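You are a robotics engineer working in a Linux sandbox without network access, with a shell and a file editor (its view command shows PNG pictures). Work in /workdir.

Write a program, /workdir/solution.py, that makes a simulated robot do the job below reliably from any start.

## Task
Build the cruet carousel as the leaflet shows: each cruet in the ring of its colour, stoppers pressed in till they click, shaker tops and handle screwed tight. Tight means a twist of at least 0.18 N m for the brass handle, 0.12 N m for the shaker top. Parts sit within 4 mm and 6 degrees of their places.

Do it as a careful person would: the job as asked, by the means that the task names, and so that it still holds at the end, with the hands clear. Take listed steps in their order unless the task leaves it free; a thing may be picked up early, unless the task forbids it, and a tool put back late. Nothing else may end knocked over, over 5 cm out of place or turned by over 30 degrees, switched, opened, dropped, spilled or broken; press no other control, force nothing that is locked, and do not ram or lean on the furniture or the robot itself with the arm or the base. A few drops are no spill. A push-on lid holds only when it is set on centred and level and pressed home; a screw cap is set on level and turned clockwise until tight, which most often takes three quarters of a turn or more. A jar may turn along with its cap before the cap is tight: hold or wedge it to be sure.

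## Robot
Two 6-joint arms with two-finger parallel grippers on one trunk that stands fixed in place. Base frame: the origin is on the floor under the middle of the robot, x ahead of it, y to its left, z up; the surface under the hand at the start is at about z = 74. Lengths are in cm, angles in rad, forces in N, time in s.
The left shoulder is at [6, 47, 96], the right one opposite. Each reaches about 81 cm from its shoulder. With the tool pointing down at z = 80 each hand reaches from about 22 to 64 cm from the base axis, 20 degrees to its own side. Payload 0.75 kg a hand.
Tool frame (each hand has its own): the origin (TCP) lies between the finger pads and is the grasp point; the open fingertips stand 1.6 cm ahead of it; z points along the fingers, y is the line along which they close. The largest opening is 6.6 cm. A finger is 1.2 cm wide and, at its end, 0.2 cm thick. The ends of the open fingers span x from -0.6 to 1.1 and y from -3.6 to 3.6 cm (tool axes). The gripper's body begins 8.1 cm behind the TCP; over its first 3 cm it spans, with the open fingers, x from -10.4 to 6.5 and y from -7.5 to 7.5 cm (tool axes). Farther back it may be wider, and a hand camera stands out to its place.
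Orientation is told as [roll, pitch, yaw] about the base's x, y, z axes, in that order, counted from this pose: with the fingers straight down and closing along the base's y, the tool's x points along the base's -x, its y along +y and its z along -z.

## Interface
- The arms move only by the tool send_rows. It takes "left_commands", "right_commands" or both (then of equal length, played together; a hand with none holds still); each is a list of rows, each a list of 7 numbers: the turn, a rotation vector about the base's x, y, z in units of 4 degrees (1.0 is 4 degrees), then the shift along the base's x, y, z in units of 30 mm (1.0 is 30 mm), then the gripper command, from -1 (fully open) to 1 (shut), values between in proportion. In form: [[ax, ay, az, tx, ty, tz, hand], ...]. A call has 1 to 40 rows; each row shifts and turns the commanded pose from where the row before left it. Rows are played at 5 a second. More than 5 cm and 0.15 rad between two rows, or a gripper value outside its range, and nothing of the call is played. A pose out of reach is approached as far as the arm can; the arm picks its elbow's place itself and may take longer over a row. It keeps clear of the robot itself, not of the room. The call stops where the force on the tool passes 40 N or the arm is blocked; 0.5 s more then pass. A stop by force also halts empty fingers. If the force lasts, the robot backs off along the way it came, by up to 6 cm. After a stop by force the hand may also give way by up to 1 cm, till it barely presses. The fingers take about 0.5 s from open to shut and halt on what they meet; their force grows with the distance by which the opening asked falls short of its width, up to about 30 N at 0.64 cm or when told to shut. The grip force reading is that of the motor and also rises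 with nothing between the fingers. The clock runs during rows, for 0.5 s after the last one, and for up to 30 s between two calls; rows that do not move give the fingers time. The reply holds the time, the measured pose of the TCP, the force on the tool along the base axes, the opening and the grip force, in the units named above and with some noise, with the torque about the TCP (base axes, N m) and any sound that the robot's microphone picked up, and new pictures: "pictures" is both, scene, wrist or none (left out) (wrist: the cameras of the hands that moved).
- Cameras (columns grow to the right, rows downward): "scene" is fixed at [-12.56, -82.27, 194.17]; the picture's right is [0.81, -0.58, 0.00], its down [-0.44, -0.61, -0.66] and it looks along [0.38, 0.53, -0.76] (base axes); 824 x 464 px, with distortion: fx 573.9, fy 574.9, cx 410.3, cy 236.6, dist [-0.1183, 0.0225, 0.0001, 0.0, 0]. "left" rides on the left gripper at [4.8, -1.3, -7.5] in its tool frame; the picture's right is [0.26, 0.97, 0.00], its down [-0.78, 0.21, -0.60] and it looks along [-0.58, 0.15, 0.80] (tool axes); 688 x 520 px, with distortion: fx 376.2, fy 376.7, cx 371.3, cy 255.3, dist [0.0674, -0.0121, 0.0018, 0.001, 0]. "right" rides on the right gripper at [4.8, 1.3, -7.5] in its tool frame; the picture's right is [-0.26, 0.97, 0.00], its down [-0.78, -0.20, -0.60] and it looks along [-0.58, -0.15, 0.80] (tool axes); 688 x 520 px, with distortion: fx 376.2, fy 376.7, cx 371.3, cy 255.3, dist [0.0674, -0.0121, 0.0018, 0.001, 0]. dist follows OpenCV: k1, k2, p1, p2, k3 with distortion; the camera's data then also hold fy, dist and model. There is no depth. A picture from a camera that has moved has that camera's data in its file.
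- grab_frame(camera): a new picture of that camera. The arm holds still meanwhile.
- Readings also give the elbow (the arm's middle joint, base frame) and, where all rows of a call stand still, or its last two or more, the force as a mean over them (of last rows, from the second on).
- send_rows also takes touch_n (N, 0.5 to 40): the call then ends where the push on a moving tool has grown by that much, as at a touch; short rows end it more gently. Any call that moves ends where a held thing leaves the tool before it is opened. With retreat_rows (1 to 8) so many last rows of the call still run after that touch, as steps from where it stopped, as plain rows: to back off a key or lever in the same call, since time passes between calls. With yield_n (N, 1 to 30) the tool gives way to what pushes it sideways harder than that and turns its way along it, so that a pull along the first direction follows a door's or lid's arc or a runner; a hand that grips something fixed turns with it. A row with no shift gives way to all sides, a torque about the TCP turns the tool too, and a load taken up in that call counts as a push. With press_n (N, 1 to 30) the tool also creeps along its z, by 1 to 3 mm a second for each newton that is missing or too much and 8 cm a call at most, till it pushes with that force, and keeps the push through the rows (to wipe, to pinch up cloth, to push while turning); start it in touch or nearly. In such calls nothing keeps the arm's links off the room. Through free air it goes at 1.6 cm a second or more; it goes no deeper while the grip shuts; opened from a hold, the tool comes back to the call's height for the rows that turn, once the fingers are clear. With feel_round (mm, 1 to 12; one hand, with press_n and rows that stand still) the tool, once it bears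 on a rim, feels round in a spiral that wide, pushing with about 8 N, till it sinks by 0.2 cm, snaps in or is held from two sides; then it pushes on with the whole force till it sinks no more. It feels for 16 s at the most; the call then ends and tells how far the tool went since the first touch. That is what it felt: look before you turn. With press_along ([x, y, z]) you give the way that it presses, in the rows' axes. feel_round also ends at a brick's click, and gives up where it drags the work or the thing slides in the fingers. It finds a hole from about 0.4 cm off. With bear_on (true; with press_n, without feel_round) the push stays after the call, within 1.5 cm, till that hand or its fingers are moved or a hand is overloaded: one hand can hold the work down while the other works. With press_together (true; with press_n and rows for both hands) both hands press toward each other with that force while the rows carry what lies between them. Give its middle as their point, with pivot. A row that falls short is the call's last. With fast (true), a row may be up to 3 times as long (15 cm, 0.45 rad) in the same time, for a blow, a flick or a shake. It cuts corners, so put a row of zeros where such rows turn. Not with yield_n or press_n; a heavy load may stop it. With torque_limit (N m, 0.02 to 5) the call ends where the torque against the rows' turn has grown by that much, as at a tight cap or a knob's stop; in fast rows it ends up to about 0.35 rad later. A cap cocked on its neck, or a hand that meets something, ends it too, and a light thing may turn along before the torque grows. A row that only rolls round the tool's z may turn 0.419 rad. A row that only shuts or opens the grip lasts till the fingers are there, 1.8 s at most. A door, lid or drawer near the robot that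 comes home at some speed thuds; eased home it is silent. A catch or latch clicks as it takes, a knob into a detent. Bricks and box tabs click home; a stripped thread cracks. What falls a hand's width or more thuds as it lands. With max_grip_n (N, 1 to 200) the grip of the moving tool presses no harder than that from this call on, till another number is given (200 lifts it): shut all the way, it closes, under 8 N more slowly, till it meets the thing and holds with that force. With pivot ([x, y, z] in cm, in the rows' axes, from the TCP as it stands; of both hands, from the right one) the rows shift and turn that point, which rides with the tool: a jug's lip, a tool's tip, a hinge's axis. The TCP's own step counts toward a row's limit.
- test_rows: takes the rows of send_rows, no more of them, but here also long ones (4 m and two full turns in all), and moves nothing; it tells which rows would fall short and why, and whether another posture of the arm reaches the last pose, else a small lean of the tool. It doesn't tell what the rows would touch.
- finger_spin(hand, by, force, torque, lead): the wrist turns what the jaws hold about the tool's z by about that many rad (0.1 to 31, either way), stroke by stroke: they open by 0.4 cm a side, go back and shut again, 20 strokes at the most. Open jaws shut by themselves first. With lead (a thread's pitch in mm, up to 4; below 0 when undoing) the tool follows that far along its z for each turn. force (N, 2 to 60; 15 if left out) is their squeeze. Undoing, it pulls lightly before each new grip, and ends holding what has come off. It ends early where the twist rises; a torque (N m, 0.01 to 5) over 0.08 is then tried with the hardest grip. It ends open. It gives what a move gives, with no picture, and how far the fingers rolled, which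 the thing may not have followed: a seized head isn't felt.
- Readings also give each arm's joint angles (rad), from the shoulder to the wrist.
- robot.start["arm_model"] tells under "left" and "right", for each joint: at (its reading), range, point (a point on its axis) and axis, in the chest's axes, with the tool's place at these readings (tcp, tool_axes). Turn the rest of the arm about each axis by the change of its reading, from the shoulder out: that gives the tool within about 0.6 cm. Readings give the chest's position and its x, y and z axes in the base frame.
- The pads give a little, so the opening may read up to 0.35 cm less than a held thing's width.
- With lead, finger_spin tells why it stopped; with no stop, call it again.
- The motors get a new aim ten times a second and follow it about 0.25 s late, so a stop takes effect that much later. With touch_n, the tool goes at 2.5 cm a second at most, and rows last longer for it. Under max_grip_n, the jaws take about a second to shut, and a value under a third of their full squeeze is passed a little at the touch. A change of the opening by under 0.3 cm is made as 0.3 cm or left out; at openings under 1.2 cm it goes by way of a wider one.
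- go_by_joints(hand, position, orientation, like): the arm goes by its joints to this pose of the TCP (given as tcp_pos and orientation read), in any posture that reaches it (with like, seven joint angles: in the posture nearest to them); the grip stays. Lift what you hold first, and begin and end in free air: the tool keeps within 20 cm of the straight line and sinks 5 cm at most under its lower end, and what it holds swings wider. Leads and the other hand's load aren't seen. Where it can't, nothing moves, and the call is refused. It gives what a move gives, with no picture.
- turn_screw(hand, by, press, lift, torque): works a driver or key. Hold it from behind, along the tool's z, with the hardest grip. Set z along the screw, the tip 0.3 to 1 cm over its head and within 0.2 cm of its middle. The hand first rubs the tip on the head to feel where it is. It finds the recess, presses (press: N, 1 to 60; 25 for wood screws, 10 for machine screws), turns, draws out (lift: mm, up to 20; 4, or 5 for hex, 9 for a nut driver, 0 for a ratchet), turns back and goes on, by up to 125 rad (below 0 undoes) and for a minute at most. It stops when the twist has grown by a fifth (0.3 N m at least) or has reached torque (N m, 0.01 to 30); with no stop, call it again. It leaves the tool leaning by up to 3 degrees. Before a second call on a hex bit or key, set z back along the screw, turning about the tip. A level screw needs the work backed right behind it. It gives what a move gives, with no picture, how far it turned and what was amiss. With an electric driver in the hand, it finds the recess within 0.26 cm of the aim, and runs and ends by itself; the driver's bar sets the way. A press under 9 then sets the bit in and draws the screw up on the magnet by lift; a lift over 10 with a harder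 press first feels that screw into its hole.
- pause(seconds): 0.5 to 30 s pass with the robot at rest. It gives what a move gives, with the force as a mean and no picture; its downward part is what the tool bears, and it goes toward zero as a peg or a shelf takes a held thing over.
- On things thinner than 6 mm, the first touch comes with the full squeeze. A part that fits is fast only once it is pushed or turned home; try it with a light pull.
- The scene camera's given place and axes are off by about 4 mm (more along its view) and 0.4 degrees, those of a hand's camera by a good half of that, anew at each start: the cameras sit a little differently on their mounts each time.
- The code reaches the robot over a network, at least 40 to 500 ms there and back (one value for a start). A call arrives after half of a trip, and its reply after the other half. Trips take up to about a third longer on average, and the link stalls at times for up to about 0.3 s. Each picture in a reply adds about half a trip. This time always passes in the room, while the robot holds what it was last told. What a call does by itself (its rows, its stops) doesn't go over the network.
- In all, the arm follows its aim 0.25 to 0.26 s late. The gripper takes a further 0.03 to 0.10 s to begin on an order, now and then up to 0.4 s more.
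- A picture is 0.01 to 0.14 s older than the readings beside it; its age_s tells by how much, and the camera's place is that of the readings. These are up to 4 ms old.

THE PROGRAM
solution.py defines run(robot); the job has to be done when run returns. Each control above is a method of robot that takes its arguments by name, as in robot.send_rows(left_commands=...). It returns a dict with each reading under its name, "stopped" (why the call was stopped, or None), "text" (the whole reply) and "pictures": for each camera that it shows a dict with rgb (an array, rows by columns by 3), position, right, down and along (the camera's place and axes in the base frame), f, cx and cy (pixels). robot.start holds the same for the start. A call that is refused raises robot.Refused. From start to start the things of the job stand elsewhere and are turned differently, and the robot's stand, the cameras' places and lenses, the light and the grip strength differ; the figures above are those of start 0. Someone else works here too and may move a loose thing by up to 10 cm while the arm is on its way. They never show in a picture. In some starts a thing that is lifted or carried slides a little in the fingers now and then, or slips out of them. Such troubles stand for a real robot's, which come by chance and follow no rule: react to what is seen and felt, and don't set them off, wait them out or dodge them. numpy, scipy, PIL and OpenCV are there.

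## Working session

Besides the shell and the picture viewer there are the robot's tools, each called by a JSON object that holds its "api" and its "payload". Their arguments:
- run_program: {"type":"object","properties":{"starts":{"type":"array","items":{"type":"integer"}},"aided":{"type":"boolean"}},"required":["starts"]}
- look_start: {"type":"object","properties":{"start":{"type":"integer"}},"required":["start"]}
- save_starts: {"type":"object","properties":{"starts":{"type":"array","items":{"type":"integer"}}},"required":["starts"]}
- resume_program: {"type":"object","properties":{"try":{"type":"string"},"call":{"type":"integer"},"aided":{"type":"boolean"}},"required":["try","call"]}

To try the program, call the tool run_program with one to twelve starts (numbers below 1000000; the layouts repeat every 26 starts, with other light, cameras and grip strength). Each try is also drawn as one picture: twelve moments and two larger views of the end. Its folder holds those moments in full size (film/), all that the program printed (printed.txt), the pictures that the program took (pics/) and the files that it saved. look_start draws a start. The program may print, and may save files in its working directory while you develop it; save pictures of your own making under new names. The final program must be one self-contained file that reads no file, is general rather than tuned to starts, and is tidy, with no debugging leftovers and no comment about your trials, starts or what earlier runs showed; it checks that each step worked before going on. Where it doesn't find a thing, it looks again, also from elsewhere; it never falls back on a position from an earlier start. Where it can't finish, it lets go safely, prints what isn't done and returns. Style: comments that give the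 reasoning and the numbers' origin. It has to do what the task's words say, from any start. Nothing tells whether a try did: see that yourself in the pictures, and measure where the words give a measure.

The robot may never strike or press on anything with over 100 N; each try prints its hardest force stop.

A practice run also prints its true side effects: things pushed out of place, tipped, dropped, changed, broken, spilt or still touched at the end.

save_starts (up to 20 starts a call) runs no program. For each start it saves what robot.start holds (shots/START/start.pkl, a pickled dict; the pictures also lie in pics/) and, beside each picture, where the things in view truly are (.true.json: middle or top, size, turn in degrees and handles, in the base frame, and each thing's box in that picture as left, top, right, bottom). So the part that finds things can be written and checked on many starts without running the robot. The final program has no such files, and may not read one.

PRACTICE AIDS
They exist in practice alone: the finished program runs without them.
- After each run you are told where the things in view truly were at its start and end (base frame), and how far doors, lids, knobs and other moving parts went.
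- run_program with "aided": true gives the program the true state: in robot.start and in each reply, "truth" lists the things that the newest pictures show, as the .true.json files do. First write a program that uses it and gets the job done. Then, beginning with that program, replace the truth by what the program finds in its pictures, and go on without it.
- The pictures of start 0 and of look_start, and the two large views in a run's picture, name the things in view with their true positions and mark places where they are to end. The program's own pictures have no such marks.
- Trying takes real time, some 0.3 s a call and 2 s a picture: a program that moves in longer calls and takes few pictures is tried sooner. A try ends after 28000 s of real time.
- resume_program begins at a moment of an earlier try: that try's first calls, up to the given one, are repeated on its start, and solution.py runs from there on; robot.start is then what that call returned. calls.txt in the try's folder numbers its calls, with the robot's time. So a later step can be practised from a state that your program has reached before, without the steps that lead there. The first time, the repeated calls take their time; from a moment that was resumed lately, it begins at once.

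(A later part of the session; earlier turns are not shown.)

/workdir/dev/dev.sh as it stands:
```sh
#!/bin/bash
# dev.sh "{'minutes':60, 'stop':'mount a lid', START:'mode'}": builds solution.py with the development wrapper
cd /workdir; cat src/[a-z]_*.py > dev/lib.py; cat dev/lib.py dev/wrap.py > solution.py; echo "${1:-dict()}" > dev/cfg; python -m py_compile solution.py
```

```bash
cd /workdir
dev/dev.sh "{'minutes':68, 'troubles':7, 2:'presslid', 7:'presslid'}"
```

```text
(no output)
```

{"api": "run_program", "payload": {"starts": [2,3,6,7,8,9,11,12,19,20], "aided": true}}

```text
start 2: the program ran to its end; ended at 1495 s after 830 calls; force stops 0; side effects: none; picture: runs/027_start2/film.png
truly, at the start (base frame, cm): carousel foot middle [44.5, -7.8, 78.6], turned -72.0 degrees; ball cage middle [53.0, -43.5, 75.4], turned -88.0 degrees; steel ball middle [31.3, 33.0, 75.5], turned -90.0 degrees; steel ball middle [35.1, 22.7, 75.5], turned -67.0 degrees; steel ball middle [35.1, 28.5, 75.5], turned 152.0 degrees; steel ball middle [31.3, 19.2, 75.5], turned -90.0 degrees; steel ball middle [31.3, 14.6, 75.5], turned -90.0 degrees; steel ball middle [31.3, 10.0, 75.5], turned -90.0 degrees; bamboo platter middle [48.3, 17.7, 76.1], turned -90.0 degrees; brass collar middle [40.3, 32.5, 74.9], turned -90.0 degrees; soy bottle middle [55.9, -24.7, 78.3], turned -88.0 degrees; vinegar bottle middle [29.2, -27.0, 78.3], turned 110.0 degrees; chilli pot middle [36.4, -31.2, 76.9], turned 82.0 degrees; chilli pot lid middle [38.6, -49.1, 75.9], turned 85.0 degrees; salt shaker middle [48.3, -32.4, 77.5], turned -88.0 degrees; pepper shaker middle [42.3, -29.8, 77.5], turned 0.0 degrees
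truly, at the end (base frame, cm): carousel foot middle [31.6, -3.5, 78.6], turned -60.0 degrees; bamboo platter middle [31.6, -3.5, 79.2], turned -127.0 degrees; brass collar middle [31.6, -3.5, 81.3], turned -141.0 degrees; soy bottle middle [37.0, -7.5, 82.4], turned -109.0 degrees; vinegar bottle middle [37.2, 0.4, 82.4], turned 58.0 degrees; chilli pot middle [29.6, 3.1, 81.0], turned 19.0 degrees; chilli pot lid middle [29.6, 3.1, 84.1], turned 135.0 degrees; salt shaker middle [24.7, -3.4, 81.6], turned -98.0 degrees; pepper shaker middle [29.4, -10.0, 81.6], turned -14.0 degrees; brass handle middle [31.6, -3.5, 84.8], turned -67.0 degrees; bottle stopper middle [37.0, -7.5, 86.5], turned 125.0 degrees; bottle stopper middle [37.2, 0.4, 86.5], turned 33.0 degrees; shaker top middle [24.7, -3.4, 84.1], turned -100.0 degrees; shaker top middle [29.4, -10.0, 84.1], turned 61.0 degrees; cruet tray middle [43.9, -36.4, 74.6], turned -88.0 degrees; bearing tray middle [44.8, 21.5, 74.6], turned -90.0 degrees
[630] LID: the stopper has not clicked
[830] The carousel is built.

start 3: the program ran to its end; ended at 1686 s after 923 calls; force stops 0; side effects: none; picture: runs/027_start3/film.png
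truly, at the start (base frame, cm): carousel foot middle [51.4, 6.6, 78.6], turned 9.0 degrees; ball cage middle [63.6, -29.0, 75.4], turned -90.0 degrees; steel ball middle [55.6, 48.7, 75.5], turned -129.0 degrees; steel ball middle [45.6, 35.2, 75.5], turned 106.0 degrees; steel ball middle [41.3, 38.8, 75.5], turned -90.0 degrees; steel ball middle [41.3, 34.2, 75.5], turned -90.0 degrees; steel ball middle [41.3, 29.6, 75.5], turned -90.0 degrees; steel ball middle [41.3, 25.0, 75.5], turned -90.0 degrees; bamboo platter middle [58.3, 32.7, 76.1], turned -90.0 degrees; brass collar middle [46.0, 47.3, 74.9], turned -124.0 degrees; soy bottle middle [67.3, -10.3, 78.3], turned -90.0 degrees; vinegar bottle middle [67.3, -17.7, 78.3], turned -90.0 degrees; chilli pot middle [59.3, -10.3, 76.9], turned -90.0 degrees; chilli pot lid middle [51.0, -17.7, 75.9], turned -90.0 degrees; salt shaker middle [59.3, -17.7, 77.5], turned -90.0 degrees; pepper shaker middle [44.1, -9.4, 77.5], turned -124.0 degrees
truly, at the end (base frame, cm): bamboo platter middle [42.0, 3.9, 79.2], turned -79.0 degrees; brass collar middle [42.0, 3.9, 81.3], turned -169.0 degrees; soy bottle middle [48.8, 5.1, 82.4], turned 1.0 degrees; vinegar bottle middle [42.9, 10.7, 82.4], turned -126.0 degrees; chilli pot middle [35.8, 6.8, 81.0], turned -127.0 degrees; chilli pot lid middle [35.8, 6.9, 84.1], turned -145.0 degrees; salt shaker middle [37.4, -1.2, 81.6], turned -44.0 degrees; pepper shaker middle [45.4, -2.2, 81.6], turned -95.0 degrees; brass handle middle [42.0, 3.9, 84.9], turned 93.0 degrees; bottle stopper middle [48.8, 5.1, 86.5], turned -176.0 degrees; bottle stopper middle [42.9, 10.7, 86.5], turned -30.0 degrees; shaker top middle [45.4, -2.2, 84.1], turned -127.0 degrees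; shaker top middle [37.4, -1.2, 84.1], turned 98.0 degrees; bearing tray middle [54.8, 36.5, 74.6], turned -90.0 degrees; cruet tray middle [54.8, -21.5, 74.6], turned -90.0 degrees
[704] Looking again, since the top is not where it was.
[809] Looking again, since the top is not where it was.
[835] Looking again, since the fingers missed the top.
[923] The carousel is built.

start 6: the program ran to its end; ended at 1750 s after 836 calls; force stops 0; side effects: none; picture: runs/027_start6/film.png
truly, at the start (base frame, cm): carousel foot middle [51.7, -10.5, 78.6], turned -83.0 degrees; ball cage middle [58.6, -49.0, 75.4], turned -90.0 degrees; steel ball middle [39.9, 12.9, 75.5], turned 2.0 degrees; steel ball middle [39.9, 25.4, 75.5], turned -41.0 degrees; steel ball middle [44.7, 25.4, 75.5], turned 53.0 degrees; steel ball middle [35.5, 14.1, 75.5], turned -88.0 degrees; steel ball middle [35.6, 9.5, 75.5], turned -88.0 degrees; steel ball middle [35.7, 4.9, 75.5], turned -88.0 degrees; bamboo platter middle [52.5, 13.0, 76.1], turned -88.0 degrees; brass collar middle [49.5, 27.6, 74.9], turned 147.0 degrees; soy bottle middle [62.3, -30.3, 78.3], turned -90.0 degrees; vinegar bottle middle [62.3, -37.7, 78.3], turned -90.0 degrees; chilli pot middle [47.0, -53.6, 76.9], turned -58.0 degrees; chilli pot lid middle [43.1, -36.4, 75.9], turned 169.0 degrees; salt shaker middle [54.3, -37.7, 77.5], turned -90.0 degrees; pepper shaker middle [48.6, -28.4, 77.5], turned 12.0 degrees
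truly, at the end (base frame, cm): carousel foot middle [36.2, -9.2, 78.6], turned -69.0 degrees; bamboo platter middle [36.2, -9.2, 79.2], turned -115.0 degrees; brass collar middle [36.2, -9.2, 81.3], turned 80.0 degrees; soy bottle middle [42.3, -12.1, 82.4], turned -7.0 degrees; vinegar bottle middle [40.9, -4.2, 82.4], turned -88.0 degrees; chilli pot middle [32.9, -3.2, 81.0], turned -9.0 degrees; chilli pot lid middle [32.8, -3.2, 84.1], turned -161.0 degrees; salt shaker middle [29.4, -10.6, 81.6], turned -82.0 degrees; pepper shaker middle [35.2, -16.0, 81.6], turned -16.0 degrees; brass handle middle [36.2, -9.2, 84.8], turned -161.0 degrees; bottle stopper middle [40.9, -4.2, 86.5], turned 63.0 degrees; shaker top middle [29.4, -10.6, 84.1], turned -137.0 degrees; shaker top middle [35.2, -16.0, 84.2], turned 180.0 degrees; cruet tray middle [49.8, -41.5, 74.6], turned -90.0 degrees; bearing tray middle [48.9, 16.8, 74.6], turned -88.0 degrees
[286] Looking again, since the collar slipped out of the hand.
[836] The carousel is built.

start 7: the program ran to its end; ended at 1790 s after 947 calls; force stops 0; side effects: none; picture: runs/027_start7/film.png
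truly, at the start (base frame, cm): carousel foot middle [43.7, 2.1, 78.6], turned 176.0 degrees; ball cage middle [58.6, -34.0, 75.4], turned -90.0 degrees; steel ball middle [50.3, 42.4, 75.5], turned -84.0 degrees; steel ball middle [46.0, 40.9, 75.5], turned 14.0 degrees; steel ball middle [40.2, 36.9, 75.5], turned 59.0 degrees; steel ball middle [40.5, 32.7, 75.5], turned -29.0 degrees; steel ball middle [36.3, 24.6, 75.5], turned -90.0 degrees; steel ball middle [36.3, 20.0, 75.5], turned -90.0 degrees; bamboo platter middle [53.3, 27.7, 76.1], turned -90.0 degrees; brass collar middle [61.8, 43.3, 74.9], turned -41.0 degrees; soy bottle middle [60.3, -16.1, 78.3], turned -7.0 degrees; vinegar bottle middle [63.5, -22.3, 78.3], turned 24.0 degrees; chilli pot middle [54.3, -15.3, 76.9], turned -90.0 degrees; chilli pot lid middle [46.0, -22.7, 75.9], turned -90.0 degrees; salt shaker middle [56.7, -24.0, 77.5], turned 105.0 degrees; pepper shaker middle [46.0, -15.3, 77.5], turned -90.0 degrees
truly, at the end (base frame, cm): bamboo platter middle [38.9, -1.4, 79.2], turned 134.0 degrees; brass collar middle [38.8, -1.4, 81.3], turned -56.0 degrees; soy bottle middle [34.0, -6.1, 82.4], turned -76.0 degrees; vinegar bottle middle [41.8, -7.4, 82.4], turned -146.0 degrees; chilli pot middle [45.7, -0.4, 81.0], turned 78.0 degrees; chilli pot lid middle [45.7, -0.4, 84.5], turned 82.0 degrees; salt shaker middle [39.9, 5.2, 81.6], turned 40.0 degrees; pepper shaker middle [32.8, 1.8, 81.6], turned -155.0 degrees; brass handle middle [38.8, -1.4, 84.8], turned 171.0 degrees; bottle stopper middle [41.8, -7.4, 86.5], turned -142.0 degrees; bottle stopper middle [36.8, -24.5, 75.6], turned -37.0 degrees; shaker top middle [36.4, -35.1, 75.3], turned -21.0 degrees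; shaker top middle [48.8, -36.6, 75.3], turned -155.0 degrees; bearing tray middle [49.8, 31.5, 74.6], turned -90.0 degrees; cruet tray middle [49.8, -26.5, 74.6], turned -90.0 degrees
[349] Looking again, since the hand met something on its way down to the handle.
[361] Looking again, since stopped in row 24 (right hand): the arm was blocked; the commanded pose is now the measured one.
[717] LID: the stopper has not clicked
[769] Looking again, since the fingers missed the stopper.
[823] Looking again, since a lid can't be found.
[875] Looking again, since a lid can't be found.
[927] Looking again, since there is no clear grip for the lid.
[937] Looking again, since there is no clear grip for the lid.
[947] Looking again, since there is no clear grip for the lid.
[947] wrapper stop

start 8: the program ran to its end; ended at 324 s after 182 calls; force stops 0; side effects: tt ball4 is still touched; picture: runs/027_start8/film.png
truly, at the start (base frame, cm): carousel foot middle [45.2, -2.3, 78.6], turned -172.0 degrees; ball cage middle [56.1, -40.1, 75.4], turned 14.0 degrees; steel ball middle [36.3, 38.0, 75.5], turned -90.0 degrees; steel ball middle [39.0, 24.1, 75.5], turned 171.0 degrees; steel ball middle [40.7, 34.5, 75.5], turned -162.0 degrees; steel ball middle [40.6, 30.2, 75.5], turned 75.0 degrees; steel ball middle [36.3, 19.6, 75.5], turned -90.0 degrees; steel ball middle [36.3, 15.0, 75.5], turned -90.0 degrees; bamboo platter middle [53.3, 22.7, 76.1], turned -90.0 degrees; brass collar middle [51.2, 36.2, 74.9], turned 92.0 degrees; soy bottle middle [60.5, -18.4, 78.3], turned -66.0 degrees; vinegar bottle middle [62.3, -27.7, 78.3], turned -90.0 degrees; chilli pot middle [54.3, -20.3, 76.9], turned -90.0 degrees; chilli pot lid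 middle [44.6, -26.1, 75.9], turned -99.0 degrees; salt shaker middle [54.3, -27.7, 77.5], turned -90.0 degrees; pepper shaker middle [47.0, -19.5, 77.5], turned 116.0 degrees
truly, at the end (base frame, cm): carousel foot middle [38.0, 0.1, 78.6], turned -158.0 degrees; ball cage middle [37.9, 0.0, 76.5], turned 59.0 degrees; steel ball middle [36.3, 38.0, 75.5], turned -90.0 degrees; steel ball middle [40.3, 3.9, 76.6], turned 95.0 degrees; steel ball middle [40.7, 34.5, 75.5], turned -162.0 degrees; steel ball middle [35.4, -4.0, 79.1], turned 75.0 degrees; steel ball middle [33.3, 0.2, 76.6], turned -119.0 degrees; steel ball middle [35.8, 4.0, 76.6], turned -149.0 degrees; bamboo platter middle [53.3, 22.7, 76.1], turned -90.0 degrees; brass collar middle [51.2, 36.2, 74.9], turned 92.0 degrees; soy bottle middle [60.5, -18.4, 78.3], turned -66.0 degrees; vinegar bottle middle [62.3, -27.7, 78.3], turned -90.0 degrees; chilli pot middle [54.3, -20.3, 76.9], turned -90.0 degrees; chilli pot lid middle [44.6, -26.1, 75.9], turned -99.0 degrees; salt shaker middle [54.3, -27.7, 77.5], turned -90.0 degrees; pepper shaker middle [47.0, -19.5, 77.5], turned 116.0 degrees
[175] Looking again, since the ball does not lie in the hand as it should.
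[176] Looking again, since there is no place for the ball.
[177] Looking again, since there is no place for the ball.
[178] Looking again, since there is no place for the ball.
[179] Looking again, since there is no place for the ball.
[180] Looking again, since there is no place for the ball.
[181] Looking again, since there is no place for the ball.
[182] Looking again, since there is no place for the ball.
[182] wrapper stop

start 9: the program ran to its end; ended at 1695 s after 838 calls; force stops 0; side effects: none; picture: runs/027_start9/film.png
truly, at the start (base frame, cm): carousel foot middle [57.4, -5.2, 78.6], turned -170.0 degrees; ball cage middle [68.6, -44.0, 75.4], turned -90.0 degrees; steel ball middle [46.3, 33.0, 75.5], turned -90.0 degrees; steel ball middle [50.3, 22.1, 75.5], turned -49.0 degrees; steel ball middle [46.3, 23.8, 75.5], turned -90.0 degrees; steel ball middle [46.3, 19.2, 75.5], turned -90.0 degrees; steel ball middle [46.3, 14.6, 75.5], turned -90.0 degrees; steel ball middle [46.3, 10.0, 75.5], turned -90.0 degrees; bamboo platter middle [63.3, 17.7, 76.1], turned -90.0 degrees; brass collar middle [61.2, 34.1, 74.9], turned 150.0 degrees; soy bottle middle [71.6, -27.2, 78.3], turned -2.0 degrees; vinegar bottle middle [72.3, -32.7, 78.3], turned -90.0 degrees; chilli pot middle [63.0, -23.4, 76.9], turned 42.0 degrees; chilli pot lid middle [53.2, -33.6, 75.9], turned 160.0 degrees; salt shaker middle [53.3, -48.4, 77.5], turned 32.0 degrees; pepper shaker middle [56.0, -25.3, 77.5], turned -90.0 degrees
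truly, at the end (base frame, cm): carousel foot middle [47.5, -5.0, 78.6], turned -170.0 degrees; bamboo platter middle [47.5, -5.0, 79.2], turned 48.0 degrees; brass collar middle [47.5, -5.0, 81.3], turned 178.0 degrees; soy bottle middle [42.4, -0.4, 82.4], turned -119.0 degrees; vinegar bottle middle [52.6, -37.1, 76.5], turned -108.0 degrees; chilli pot middle [49.0, -11.6, 81.0], turned -162.0 degrees; chilli pot lid middle [53.5, -33.4, 75.9], turned 161.0 degrees; salt shaker middle [54.3, -5.7, 81.6], turned -129.0 degrees; pepper shaker middle [50.4, 1.3, 81.6], turned 95.0 degrees; brass handle middle [47.5, -5.0, 84.8], turned 20.0 degrees; bottle stopper middle [50.4, -27.2, 75.7], turned 43.0 degrees; bottle stopper middle [45.6, -29.6, 75.7], turned -98.0 degrees; shaker top middle [45.1, -35.0, 75.3], turned 88.0 degrees; bearing tray middle [59.8, 21.5, 74.6], turned -90.0 degrees; cruet tray middle [59.8, -36.5, 74.6], turned -90.0 degrees
[392] Looking again, since the hand met something on its way down to the handle.
[737] Looking again, since the lid is not where it was.
[788] Looking again, since there is no clear grip for the vinegar.
[798] Looking again, since there is no clear grip for the vinegar.
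[808] Looking again, since there is no clear grip for the vinegar.
[818] Looking again, since there is no clear grip for the vinegar.
[828] Looking again, since there is no clear grip for the vinegar.
[838] Looking again, since there is no clear grip for the vinegar.
[838] wrapper stop

start 11: the program ran to its end; ended at 1881 s after 955 calls; force stops 0; side effects: tt salt is still touched; tt salt top is still touched; picture: runs/027_start11/film.png
truly, at the start (base frame, cm): carousel foot middle [50.4, 8.1, 78.6], turned -22.0 degrees; ball cage middle [63.6, -29.0, 75.4], turned -90.0 degrees; steel ball middle [41.3, 48.0, 75.5], turned -90.0 degrees; steel ball middle [41.3, 43.4, 75.5], turned -90.0 degrees; steel ball middle [45.5, 39.1, 75.5], turned -92.0 degrees; steel ball middle [41.3, 34.2, 75.5], turned -90.0 degrees; steel ball middle [41.3, 29.6, 75.5], turned -90.0 degrees; steel ball middle [41.3, 25.0, 75.5], turned -90.0 degrees; bamboo platter middle [58.3, 32.7, 76.1], turned -90.0 degrees; brass collar middle [51.5, 49.2, 74.9], turned 9.0 degrees; soy bottle middle [52.2, -33.9, 78.3], turned -149.0 degrees; vinegar bottle middle [67.3, -17.7, 78.3], turned -90.0 degrees; chilli pot middle [57.4, -12.8, 76.9], turned 2.0 degrees; chilli pot lid middle [48.6, -17.5, 75.9], turned 135.0 degrees; salt shaker middle [55.7, -18.9, 77.5], turned -22.0 degrees; pepper shaker middle [51.0, -10.3, 77.5], turned -90.0 degrees
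truly, at the end (base frame, cm): carousel foot middle [43.2, 4.2, 78.6], turned -32.0 degrees; bamboo platter middle [43.2, 4.1, 79.2], turned -91.0 degrees; brass collar middle [43.2, 4.2, 81.3], turned -66.0 degrees; soy bottle middle [49.9, 4.0, 82.4], turned 9.0 degrees; vinegar bottle middle [45.4, 10.5, 82.4], turned 76.0 degrees; chilli pot middle [37.7, 8.2, 81.0], turned -60.0 degrees; chilli pot lid middle [37.7, 8.2, 84.1], turned 73.0 degrees; salt shaker middle [37.5, 0.2, 82.0], turned -33.0 degrees; pepper shaker middle [45.2, -2.4, 81.6], turned -139.0 degrees; brass handle middle [43.2, 4.2, 84.8], turned 180.0 degrees; bottle stopper middle [49.9, 4.0, 86.5], turned 46.0 degrees; bottle stopper middle [45.4, 10.5, 86.5], turned -122.0 degrees; shaker top middle [37.6, 0.1, 84.5], turned -59.0 degrees; shaker top middle [45.2, -2.4, 84.1], turned 97.0 degrees; cruet tray middle [54.8, -21.5, 74.6], turned -90.0 degrees; bearing tray middle [54.8, 36.5, 74.6], turned -90.0 degrees
[277] Looking again, since the collar slipped out of the hand.
[542] Looking again, since the salt is not where it was.
[955] wrapper stop

start 12: the program ran to its end; ended at 1960 s after 1000 calls; force stops 0; side effects: tt soy is still touched; picture: runs/027_start12/film.png
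truly, at the start (base frame, cm): carousel foot middle [51.7, -9.6, 78.6], turned 95.0 degrees; ball cage middle [56.2, -44.7, 75.4], turned 10.0 degrees; steel ball middle [36.3, 33.0, 75.5], turned -90.0 degrees; steel ball middle [36.3, 28.4, 75.5], turned -90.0 degrees; steel ball middle [40.7, 28.1, 75.5], turned -166.0 degrees; steel ball middle [36.3, 19.2, 75.5], turned -90.0 degrees; steel ball middle [36.3, 14.6, 75.5], turned -90.0 degrees; steel ball middle [36.3, 10.0, 75.5], turned -90.0 degrees; bamboo platter middle [53.3, 17.7, 76.1], turned -90.0 degrees; brass collar middle [48.0, 31.0, 74.9], turned -79.0 degrees; soy bottle middle [59.9, -25.3, 78.3], turned 105.0 degrees; vinegar bottle middle [60.2, -32.1, 78.3], turned 85.0 degrees; chilli pot middle [38.4, -49.6, 76.9], turned -77.0 degrees; chilli pot lid middle [48.0, -31.2, 75.9], turned -161.0 degrees; salt shaker middle [52.9, -23.5, 77.5], turned 6.0 degrees; pepper shaker middle [46.0, -25.3, 77.5], turned -90.0 degrees
truly, at the end (base frame, cm): carousel foot middle [37.0, -4.8, 78.6], turned 107.0 degrees; ball cage middle [37.1, -4.7, 76.5], turned -131.0 degrees; bamboo platter middle [37.0, -4.7, 79.2], turned 77.0 degrees; brass collar middle [37.0, -4.8, 81.3], turned -153.0 degrees; soy bottle middle [30.5, -3.1, 82.4], turned 6.0 degrees; vinegar bottle middle [53.3, -27.0, 76.5], turned 130.0 degrees; chilli pot middle [41.5, -9.9, 81.0], turned -174.0 degrees; chilli pot lid middle [47.9, -31.3, 75.9], turned -161.0 degrees; salt shaker middle [43.3, -2.0, 81.6], turned -136.0 degrees; pepper shaker middle [36.5, 2.0, 81.6], turned 137.0 degrees; brass handle middle [37.0, -4.8, 84.8], turned -97.0 degrees; bottle stopper middle [41.2, -27.4, 75.7], turned -25.0 degrees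; shaker top middle [42.1, -40.2, 75.3], turned -78.0 degrees; bearing tray middle [49.8, 21.5, 74.6], turned -90.0 degrees; cruet tray middle [49.8, -36.5, 74.6], turned -90.0 degrees
[253] Looking again, since the platter slipped out of the hand.
[496] Looking again, since the handle turns without getting tight.
[693] Looking again, since the hand met something on its way down to the lid.
[807] Looking again, since a vinegar can't be found.
[923] Looking again, since a vinegar can't be found.
[975] Looking again, since a vinegar can't be found.
[1000] wrapper stop

start 19: the program ran to its end; ended at 1965 s after 1014 calls; force stops 0; side effects: tt salt top is still touched; tt pepper is still touched; picture: runs/027_start19/film.png
truly, at the start (base frame, cm): carousel foot middle [59.0, -5.0, 78.6], turned -91.0 degrees; ball cage middle [58.9, -39.8, 75.4], turned 5.0 degrees; steel ball middle [41.3, 38.0, 75.5], turned -90.0 degrees; steel ball middle [45.4, 34.1, 75.5], turned -32.0 degrees; steel ball middle [41.3, 28.8, 75.5], turned -90.0 degrees; steel ball middle [41.3, 24.2, 75.5], turned -90.0 degrees; steel ball middle [41.3, 19.6, 75.5], turned -90.0 degrees; steel ball middle [41.3, 15.0, 75.5], turned -90.0 degrees; bamboo platter middle [58.3, 22.7, 76.1], turned -90.0 degrees; brass collar middle [52.6, 39.3, 74.9], turned 4.0 degrees; soy bottle middle [66.3, -20.3, 78.3], turned -89.0 degrees; vinegar bottle middle [66.5, -26.6, 78.3], turned 125.0 degrees; chilli pot middle [58.3, -20.5, 76.9], turned -89.0 degrees; chilli pot lid middle [50.2, -28.1, 75.9], turned -89.0 degrees; salt shaker middle [58.5, -27.9, 77.5], turned -89.0 degrees; pepper shaker middle [52.1, -20.5, 77.5], turned 97.0 degrees
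truly, at the end (base frame, cm): carousel foot middle [41.6, -1.7, 78.6], turned -104.0 degrees; bamboo platter middle [41.7, -1.7, 79.3], turned -86.0 degrees; brass collar middle [41.6, -1.7, 81.3], turned 20.0 degrees; soy bottle middle [48.5, -1.3, 82.4], turned 4.0 degrees; vinegar bottle middle [43.4, 4.9, 82.6], turned 18.0 degrees; chilli pot middle [36.0, 1.9, 81.2], turned -69.0 degrees; chilli pot lid middle [36.1, 1.7, 84.3], turned 134.0 degrees; salt shaker middle [36.4, -6.2, 81.6], turned -57.0 degrees; pepper shaker middle [44.3, -7.9, 81.5], turned 109.0 degrees; brass handle middle [41.6, -1.7, 84.8], turned -169.0 degrees; bottle stopper middle [43.5, 4.8, 86.7], turned 99.0 degrees; bottle stopper middle [48.6, -1.4, 86.5], turned -127.0 degrees; shaker top middle [44.4, -7.9, 84.1], turned -177.0 degrees; shaker top middle [36.5, -6.2, 84.2], turned -71.0 degrees; cruet tray middle [54.1, -31.8, 74.6], turned -89.0 degrees; bearing tray middle [54.8, 26.5, 74.6], turned -90.0 degrees
[80] Looking again, since the fingers missed the cage.
[345] Looking again, since the hand met something on its way down to the handle.
[481] Looking again, since the hand met something on its way down to the handle.
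[513] Looking again, since the hand met something on its way down to the handle.
[766] Looking again, since the hand met something on its way down to the vinegar.
[1014] wrapper stop

start 20: the program ran to its end; ended at 1547 s after 825 calls; force stops 0; side effects: none; picture: runs/027_start20/film.png
truly, at the start (base frame, cm): carousel foot middle [53.3, -12.6, 78.6], turned -83.0 degrees; ball cage middle [54.2, -48.5, 75.4], turned -178.0 degrees; steel ball middle [36.3, 28.0, 75.5], turned -90.0 degrees; steel ball middle [40.9, 20.5, 75.5], turned 74.0 degrees; steel ball middle [36.3, 18.8, 75.5], turned -90.0 degrees; steel ball middle [40.0, 26.3, 75.5], turned -68.0 degrees; steel ball middle [36.3, 9.6, 75.5], turned -90.0 degrees; steel ball middle [36.3, 5.0, 75.5], turned -90.0 degrees; bamboo platter middle [53.3, 12.7, 76.1], turned -90.0 degrees; brass collar middle [56.5, 29.2, 74.9], turned -95.0 degrees; soy bottle middle [62.3, -30.3, 78.3], turned -90.0 degrees; vinegar bottle middle [53.7, -36.0, 78.3], turned 32.0 degrees; chilli pot middle [51.3, -28.9, 76.9], turned 170.0 degrees; chilli pot lid middle [46.9, -35.4, 75.9], turned 4.0 degrees; salt shaker middle [44.0, -53.1, 77.5], turned 2.0 degrees; pepper shaker middle [43.1, -29.2, 77.5], turned -150.0 degrees
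truly, at the end (base frame, cm): carousel foot middle [37.2, -9.0, 78.6], turned -70.0 degrees; bamboo platter middle [37.2, -9.0, 79.2], turned -133.0 degrees; brass collar middle [37.2, -8.9, 81.3], turned -69.0 degrees; soy bottle middle [42.0, -13.6, 82.4], turned -55.0 degrees; vinegar bottle middle [43.2, -5.7, 82.4], turned 7.0 degrees; chilli pot middle [35.9, -2.3, 81.0], turned 115.0 degrees; chilli pot lid middle [35.9, -2.3, 84.1], turned 37.0 degrees; salt shaker middle [30.5, -8.1, 81.6], turned -62.0 degrees; pepper shaker middle [34.3, -15.2, 81.6], turned -155.0 degrees; brass handle middle [37.2, -9.0, 84.9], turned -36.0 degrees; bottle stopper middle [42.0, -13.6, 86.5], turned 157.0 degrees; bottle stopper middle [43.2, -5.7, 86.5], turned 139.0 degrees; shaker top middle [34.3, -15.2, 84.1], turned 110.0 degrees; shaker top middle [30.5, -8.1, 84.2], turned 173.0 degrees; cruet tray middle [49.8, -41.5, 74.6], turned -90.0 degrees; bearing tray middle [49.8, 16.5, 74.6], turned -90.0 degrees
[825] The carousel is built.
```

```bash
cd /workdir/runs; cat > ../dev/lg <<'E'
#!/bin/bash
# lg 027.8 from to : log excerpt
awk -v a=$2 -v b=$3 '$1>=a && $1<=b' /workdir/runs/${1/./_start}/log.txt | grep -v -E "free_hand|>park|>overview|<overview|>let_go|>review" | cut -c1-${W:-175} | sed -E 's/ +/ /g'
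E
chmod +x ../dev/lg; ../dev/lg 027.8 160 177; cd ../dev; python v.py 4 027.8:175
```

```text
 162 291.1 fit foot 0.55 cage 0.66 ball 0.87 ball 0.72 ball 1.00 [ 0.1 -0. 1. ]
 162 291.1 fit ball 0.98 [-0.1 0.2 0. ]
 162 291.1 .measure ball True off [-0.1 0.2 0. ] tilt 0.0
 162 291.1 == STEP 7 mount a ball cpu 43 MB 276 min 9.9
 162 291.1 >mount ball[40.52 30.24 74.5 ] seat[35.44 -3.88 75.55] plan(1.93 l 0.15)
 162 291.1 >pick ball[40.52 30.24 74.5 ] plan(1.93 l 0.15)
 164 296.5 fit ball 0.83 [-0.1 0.3 0. ]
 165 301.0 .push L miss [-2.4 -0.6 1.2] F [ 0.8 -0.6 2.6] z 78.42
 166 302.2 .push L miss [-0.1 2.4 -0.8] F [-4.3 1.4 2.1] z 77.42
 167 303.3 .push L miss [ 2.5 -1.4 2.2] F [0.1 0.4 2. ] z 76.92
 168 304.4 .push L miss [-1.3 0.1 -1.4] F [ 0.6 -0.5 2.4] z 76.92
 169 305.9 .shut w 1.86 grip 17.7
 170 307.0 >insert L seat[35.44 -3.88 75.55] .
 171 308.7 .watch R[ 35.08 -18.34 87.65]/0.55
 173 316.3 .approach L miss [-0.4 -0.2 0.1] F [ 0.8 -0.4 2.3] z 79.80
 175 316.3 fit foot 0.51 cage 0.59 ball 0.00 ball 0.82 ball 0.89 [-0.2 -0. 0.5]
 175 316.3 fit ball 0.11 foot 0.49 cage 0.63 ball 0.00 ball 0.82 ball 0.89 [ 0.1 -0.4 -0.1] [-0.2 -0.1 0.2]
 175 316.3 fit ball 0.11 foot 0.49 cage 0.64 ball 0.00 ball 0.82 ball 0.89 [ 0.1 -0.4 -0.1] [-0.1 -0. 0.1]
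 175 316.3 .look False hold [0.29 0. 2.23] tilt 0.4 w 1.86
 175 316.3 PRINT Looking again, since the ball does not lie in the hand as it should.
 175 316.3 == STEP 8 check cpu 44 MB 276 min 10.6
 175 316.3 >put_back L
 176 318.2 PRINT Looking again, since there is no place for the ball.
 176 318.2 == STEP 9 check cpu 44 MB 276 min 10.7
 176 318.2 >put_back L
 177 319.1 PRINT Looking again, since there is no place for the ball.
 177 319.1 == STEP 10 check cpu 44 MB 276 min 10.7
 177 319.1 >put_back L
```

View /workdir/v/a.png

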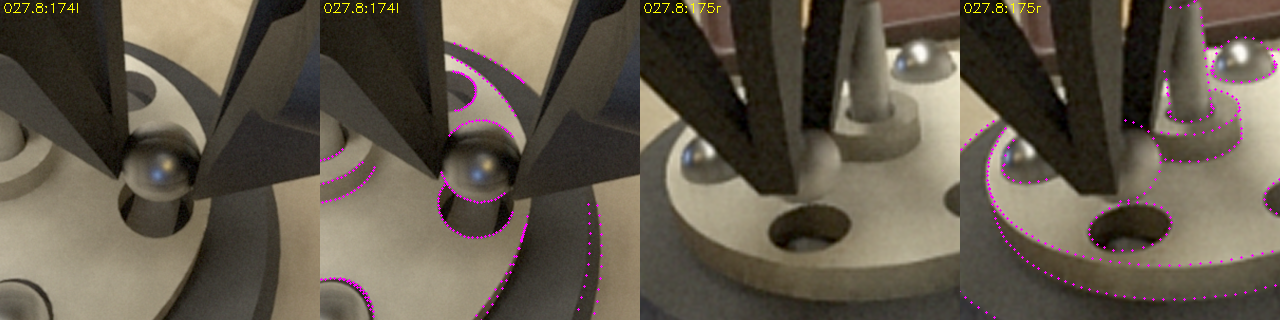

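```bash
cd /workdir/dev; ./lg 027.7 325 385; echo; ./lg 027.7 690 772
```

```text
 326 566.6 >screw_stroke handle[39.23 -0.25 82.5 ]
 326 566.6 <screw_stroke stroke(2.57 r handle -2.80 [39.24 -0.26 88.36]/0.10) 
 326 566.6 >hover_over R handle[39.23 -0.25 82.5 ] [41] 3.50
 326 566.6 .watch L[38.94 14.42 97.35]/0.58
 329 573.6 fit foot 0.00 plat 0.56 coll 0.37 hand 0.50 [-0.3 0.1 0.1]
 329 573.6 fit hand 0.62 [ 0.2 -0.4 0.3]
 329 573.6 .measure handle True off [ 0.2 -0.4 7.3] tilt 0.2
 329 573.6 <hover_over [-0.02 0. -0.07] 
 330 576.1 .push R miss [ 1.4 -0.4 -2. ] F [10.8 14.5 0.1] z 91.28
 331 577.7 .push R miss [-1. -0.2 2.3] F [10.3 13.6 0.6] z 88.78
 332 579.1 .push R miss [-1.4 1.6 5. ] F [-3.2 -5. 1.2] z 88.28
 333 580.2 .push R miss [-1.1 -2.2 -2.5] F [-6.2 -7.7 -0.4] z 88.28
 334 581.3 .shut w 2.48 grip 33.2
 335 583.0 .bear R miss [ 0.9 -0.8 -0.1] F [6.3 9.7 1.6] n 1 f 2 w 2.48 tw 0.034
 336 585.1 .bear R miss [ 0.8 -0.5 -0.3] F [11.3 15.7 5.7] n 3 f 2 w 2.48 tw 0.044
 337 587.1 .bear R miss [ 0.8 -0.6 -0.3] F [11.8 14.6 -0.1] n 3 f 2 w 2.48 tw 0.000
 338 589.2 .bear R miss [ 0.9 -0.7 -0.2] F [10.4 13.4 0.1] n 3 f 2 w 2.48 tw 0.005
 339 591.3 .bear R miss [ 0.8 -0.7 -0.1] F [-1.2 -4.2 0.9] n 3 f 2 w 2.48 tw 0.034
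 340 593.3 .bear R miss [ 0.7 -0.9 -0.2] F [-0.3 -2.7 1.1] n 3 f 2 w 2.48 tw 0.018
 341 595.4 .bear R miss [ 0.7 -0.7 -0.1] F [-1.4 -3.2 0.1] n 3 f 2 w 2.48 tw -0.008
 342 597.3 .bear R miss [ 0.8 -0.7 -0.1] F [-3.7 -6.1 1.1] n 2 f 2 w 2.48 tw -0.009
 342 597.3 .turn turned 28.80 stiff 0.00 push 2 loose True
 345 601.5 >screw_stroke handle[39.2 -0.25 82.43]
 345 601.5 <screw_stroke stroke(2.78 r handle -3.00 [39.21 -0.26 88.28]/0.10) 
 345 601.5 >hover_over R handle[39.2 -0.25 82.43] [44] 3.50
 345 601.5 .watch L[38.95 14.43 97.34]/0.58
 348 607.5 fit foot 0.00 plat 0.58 coll 0.38 hand 0.51 [ 0.1 0. -0.1]
 348 607.5 fit hand 0.64 [ 0.2 0. -0.3]
 348 607.5 .measure handle True off [0.2 0. 6.7] tilt 0.2
 348 607.5 <hover_over [-0.07 -0.16 -0.08] 
 349 610.9 .push R miss [ 2.5 1.4 12.8] F [ 9.8 11.9 6.6] z 91.20
 349 610.9 PRINT Looking again, since the hand met something on its way down to the handle.
 349 610.9 == STEP 15 check cpu 57 MB 292 min 21.0
 360 632.8 fit foot 0.00 plat 0.57 coll 0.40 hand 0.64 [-0. 0.1 0.5]
 360 632.8 .read_rings ['soy', 'vinegar', 'chilli', 'salt', 'pepper']
 360 632.8 == STEP 16 fasten the handle cpu 58 MB 292 min 21.6
 360 632.8 >screw handle[39.18 -0.32 82.35]
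 360 632.8 >screw_stroke handle[39.18 -0.32 82.35]
 360 632.8 <screw_stroke stroke(2.78 r handle -3.00 [39.19 -0.32 88.21]/0.10) 
 360 632.8 >hover_over R handle[39.18 -0.32 82.35] [44] 3.50
 361 639.9 !! stopped in row 24 (right hand): the arm was blocked; the commanded pose is now the measured one
 361 639.9 PRINT Looking again, since stopped in row 24 (right hand): the arm was blocked; the commanded pose is now the measured one.
 361 639.9 == STEP 17 check cpu 58 MB 292 min 21.8
 371 655.6 fit foot 0.00 plat 0.60 coll 0.40 hand 0.54 [ 0.2 -0.5 0.4]
 371 655.6 == STEP 18 fasten the handle cpu 59 MB 292 min 22.3
 371 655.6 >screw handle[39.2 -0.28 82.35]
 371 655.6 >screw_stroke handle[39.2 -0.28 82.35]
 371 655.6 <screw_stroke stroke(2.78 r handle -3.00 [39.21 -0.29 88.21]/0.10) 
 371 655.6 >hover_over R handle[39.2 -0.28 82.35] [44] 3.50
 373 662.8 .watch L[26.01 14.29 99.05]/0.54
 376 668.5 fit foot 0.28 plat 0.53 coll 0.46 hand 0.59 [-0.1 -0.1 0.5]
 376 668.5 fit hand 0.61 [ 0.1 -0.1 0.1]
 376 668.5 .measure handle True off [ 0.1 -0.1 6.7] tilt 0.2
 376 668.5 <hover_over [ 0.01 -0.02 0.05] 
 377 670.6 .push R miss [-0.7 -0.1 -5.5] F [10.8 14.3 0. ] z 88.76
 378 671.7 .shut w 2.48 grip 32.8
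 379 673.4 .bear R miss [-0.1 0.8 -0.1] F [ 8.2 10.2 10.9] n 1 f 2 w 2.48 tw 0.045
 380 675.5 .bear R miss [ 0.3 0.9 -0.1] F [ 9.3 12.5 1.5] n 3 f 2 w 2.48 tw 0.044
 381 677.5 .bear R miss [ 0.8 1. -0.1] F [ 8.2 13.2 3.3] n 3 f 2 w 2.48 tw 0.029
 382 679.6 .bear R miss [ 1.2 0.8 -0. ] F [10.6 15.2 2.8] n 3 f 2 w 2.48 tw 0.016
 383 681.6 .bear R miss [ 1.4 0.5 -0. ] F [-2.5 -4. -0.2] n 3 f 2 w 2.48 tw -0.033
 384 683.7 .bear R miss [1.8 0.1 0. ] F [-3.4 -6. 1.9] n 3 f 2 w 2.48 tw -0.003
 385 685.8 .bear R miss [ 1.8 -0.4 0.3] F [-2.3 -4.7 1. ] n 3 f 2 w 2.52 tw 0.017

 690 1247.6 .watch L[23.37 9.36 96.84]/0.54
 692 1252.3 .approach R miss [2.4 0.7 1.5] F [0.5 0. 3.2] z 87.57
 694 1252.3 fit foot 0.41 plat 0.45 coll 0.63 hand 0.61 pepp 0.34 salt 0.31 soy 0.49 chil 0.44 vine 0.40 [-0.1 -0.3 -0. ]
 694 1252.3 fit lid 0.63 foot 0.35 plat 0.52 coll 0.65 hand 0.61 pepp 0.36 salt 0.30 soy 0.47 chil 0.53 vine 0.44 [-1.6 -0.2 2.4] [ 0. -0.1 0.2] [ 0.1 -0.1 0.1]
 694 1252.3 .look True hold [0.49 0.13 3.29] tilt 0.4 w 1.26
 695 1255.5 .approach R miss [-0.8 0. -0.8] F [0.7 0. 2.3] z 87.03
 696 1256.6 .push R miss [-0.1 -1.1 -0.7] F [-0.5 -0.6 1.4] z 86.18
 697 1257.4 .push R miss [ 0.5 -0.4 0.9] F [-1.5 -0.8 3.9] z 85.75
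 702 1261.7 fit foot 0.27 plat 0.49 coll 0.64 hand 0.55 pepp 0.35 salt 0.37 soy 0.39 chil 0.49 vine 0.41 lid 0.56 [-0.3 -0.3 0.2]
 702 1261.7 fit lid 0.63 [ 0.4 0.2 -0.9]
 702 1261.7 .measure lid True off [ 0.4 0.2 -0.3] tilt 0.3
 702 1261.7 == STEP 26 mount a stopper cpu 83 MB 292 min 45.3
 702 1261.7 >press lid[34.76 -6.59 82.7 ]
 702 1261.7 >hover_over R lid[34.76 -6.59 82.7 ] [[34.94 -6.28 87.1 ]/0.00] 4.00
 704 1268.1 .watch L[26.47 5.91 94.26]/0.53
 707 1271.8 fit foot 0.00 plat 0.45 coll 0.67 hand 0.57 pepp 0.29 salt 0.41 soy 0.38 chil 0.51 vine 0.42 lid 0.56 [-0.1 -0.4 0.2]
 707 1271.8 <hover_over [0.02 0.05 0.04] 
 708 1274.2 .shut w 1.26 grip 32.8
 709 1276.5 .approach R miss [ 1.1 2.5 -1. ] F [ 0.1 -0.1 1.8] z 87.54
 710 1278.3 .approach R miss [ 2. -0.2 1.4] F [0.4 0.6 3.2] z 87.54
 711 1280.2 .approach R miss [ 0.3 1.3 -0.1] F [1.3 1.7 2.5] z 87.54
 712 1281.9 .bear R miss [-2.1 -3.3 -8. ] F [0.7 0.7 7.4] n 1 f 10 w 1.26 tw -0.003
 713 1283.5 .bear R miss [-1.4 -3.8 -8.6] F [ 1.5 2.8 13.5] n 1 f 15 w 1.26 tw 0.030
 714 1285.2 .bear R miss [-1.8 -5.5 -8.6] F [ 6. 7.2 18.2] n 1 f 20 w 1.26 tw 0.045
 715 1286.9 .bear R miss [-1.2 -6.4 -8.8] F [ 1.4 4.7 22.9] n 1 f 25 w 1.26 tw 0.002
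 717 1289.6 PRINT LID: the stopper has not clicked
 717 1289.6 == STEP 27 mount a stopper cpu 84 MB 292 min 46.4
 717 1289.6 >mount stopper[ 34.64 -14.37 74.5 ] seat[32.86 1.2 85.3 ] plan(2.29 r 0.00)
 717 1289.6 >pick stopper[ 34.64 -14.37 74.5 ] plan(2.29 r 0.00)
 720 1295.0 fit stop 0.71 [ 0.1 -0.1 0. ]
 721 1298.4 .push R miss [-1.9 -1.3 0.4] F [1.7 2.2 2.9] z 79.70
 722 1299.8 .push R miss [-0.8 -1.8 -2.1] F [-0.9 -1.5 2.5] z 77.70
 723 1300.9 .push R miss [-0.8 0.3 -0.6] F [-3.3 -3.3 2.6] z 77.20
 724 1302.0 .shut w 2.04 grip 32.9
 725 1303.0 >insert R seat[32.86 1.2 85.3 ] .
 726 1307.2 .watch L[33.61 20.96 99.47]/0.55
 728 1312.8 .approach R miss [-0.9 0.7 2.6] F [0.9 2. 2.6] z 89.79
 730 1312.8 fit foot 0.38 plat 0.48 coll 0.46 hand 0.59 pepp 0.34 salt 0.30 soy 0.39 chil 0.23 vine 0.29 lid 0.25 [-0.2 -0.3 0. ]
 730 1312.8 fit stop 0.73 foot 0.42 plat 0.46 coll 0.46 hand 0.59 pepp 0.34 salt 0.30 soy 0.42 chil 0.20 vine 0.53 lid 0.23 [-1. 0.2 1. ] [-0. -0. -0.] [-0. -0.4 -0.2]
 730 1312.8 .look True hold [0.33 0.09 2.7 ] tilt 1.2 w 2.04
 731 1316.2 .approach R miss [ 0.1 0. -0.5] F [0.5 0.9 2.4] z 89.22
 732 1317.3 .push R miss [-0.7 0.6 -1. ] F [1.5 1.8 2.8] z 88.37
 733 1318.2 .push R miss [-0.5 1.2 1.1] F [ 4.9 8.6 11.1] z 87.82
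 738 1322.0 fit foot 0.16 plat 0.44 coll 0.40 hand 0.50 pepp 0.37 salt 0.29 soy 0.43 chil 0.27 vine 0.24 lid 0.21 stop 0.25 [-0.5 0.2 0.6]
 738 1322.0 fit stop 0.68 [-0.7 1.2 0.1]
 738 1322.0 .measure stopper True off [-0.7 1.2 1.1] tilt 0.7
 738 1322.0 == STEP 28 fasten the stopper cpu 87 MB 292 min 47.8
 738 1322.0 >press stopper[32.76 1.15 85.4 ]
 738 1322.0 >hover_over L stopper[32.76 1.15 85.4 ] [[32.94 0.84 89.58]/0.00] 4.00
 739 1327.7 .watch R[ 24.39 -10.32 98.52]/0.57
 742 1332.4 fit foot 0.00 plat 0.55 coll 0.22 hand 0.35 pepp 0.40 salt 0.35 soy 0.28 chil 0.24 vine 0.34 lid 0.21 stop 0.41 [0.2 0.2 0.6]
 742 1332.4 fit stop 0.77 [-0.2 0.5 0.6]
 742 1332.4 .measure stopper True off [-0.2 0.5 1.2] tilt 0.5
 742 1332.4 <hover_over [-0.04 0.27 0.05] 
 743 1334.9 .shut w 0.00 grip 25.5
 744 1337.1 .approach L miss [ 2. -1.9 1.7] F [0. 0.1 1.9] z 90.03
 745 1339.0 .approach L miss [-0.9 -0.7 1.7] F [ 1.2 -1.2 2.4] z 90.03
 746 1340.7 .bear L miss [-1.4 0.5 -2.7] F [ 0.7 -4. 15.6] n 1 f 10 w 0.00 tw 0.020
 747 1342.3 !! heard: snap
 747 1342.3 .bear L miss [-2.5 1.9 -4.3] F [ 0.5 -4.1 19.3] n 1 f 15 w 0.00 tw 0.008
 749 1344.7 == STEP 29 mount a stopper cpu 88 MB 292 min 48.6
 749 1344.7 >bring_round seat[39.57 5.58 85.3 ] R
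 749 1344.7 >spin_stroke 2.59
 749 1344.7 <spin_stroke stroke(2.59 r vinegar 2.59 [33.14 1.35 82.58]/0.00) 
 749 1344.7 >hover_over R vinegar[32.79 1.35 78.58] [38] 5.60
 751 1353.0 .watch L[18.63 4.46 93.64]/0.57
 754 1358.0 fit foot 0.31 plat 0.49 coll 0.31 hand 0.46 pepp 0.41 salt 0.29 soy 0.29 chil 0.33 vine 0.41 lid 0.33 stop 0.44 [-0.3 -0.1 0.6]
 754 1358.0 <hover_over [0.17 0.16 0.02] 
 755 1361.0 .push R miss [ 1.6 -2.8 -1.9] F [0.6 1.3 2.6] z 83.20
 756 1362.1 .push R miss [-2.7 -0.8 -2.6] F [-5.2 -9. 1.4] z 82.70
 757 1363.7 .shut w 3.88 grip 33.4
 763 1376.0 fit foot 0.45 plat 0.44 coll 0.39 hand 0.47 pepp 0.44 salt 0.34 soy 0.39 chil 0.47 vine 0.48 lid 0.35 stop 0.57 [-0. -0.3 0.3]
 763 1376.0 >mount stopper[ 40.97 -19.49 74.5 ] seat[34.26 -6.12 85.33] plan(2.46 r 0.00)
 763 1376.0 >pick stopper[ 40.97 -19.49 74.5 ] plan(2.46 r 0.00)
 765 1382.9 fit stop 0.67 [0.1 0.3 0. ]
 766 1386.4 .push R miss [-2.4 -2. -0.2] F [0.5 1.6 2.1] z 79.70
 767 1387.8 .push R miss [-1.6 -1.5 -0.9] F [-3.5 -2.1 2.1] z 77.70
 768 1388.9 .push R miss [ 1. 0. -0.7] F [-3.9 -3.1 3.1] z 77.20
 769 1390.0 .shut w 0.00 grip 25.7
 769 1390.0 >miss stopper[ 40.98 -19.45 74.5 ]
 769 1390.0 PRINT Looking again, since the fingers missed the stopper.
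 769 1390.0 == STEP 30 check cpu 91 MB 292 min 50.6
```

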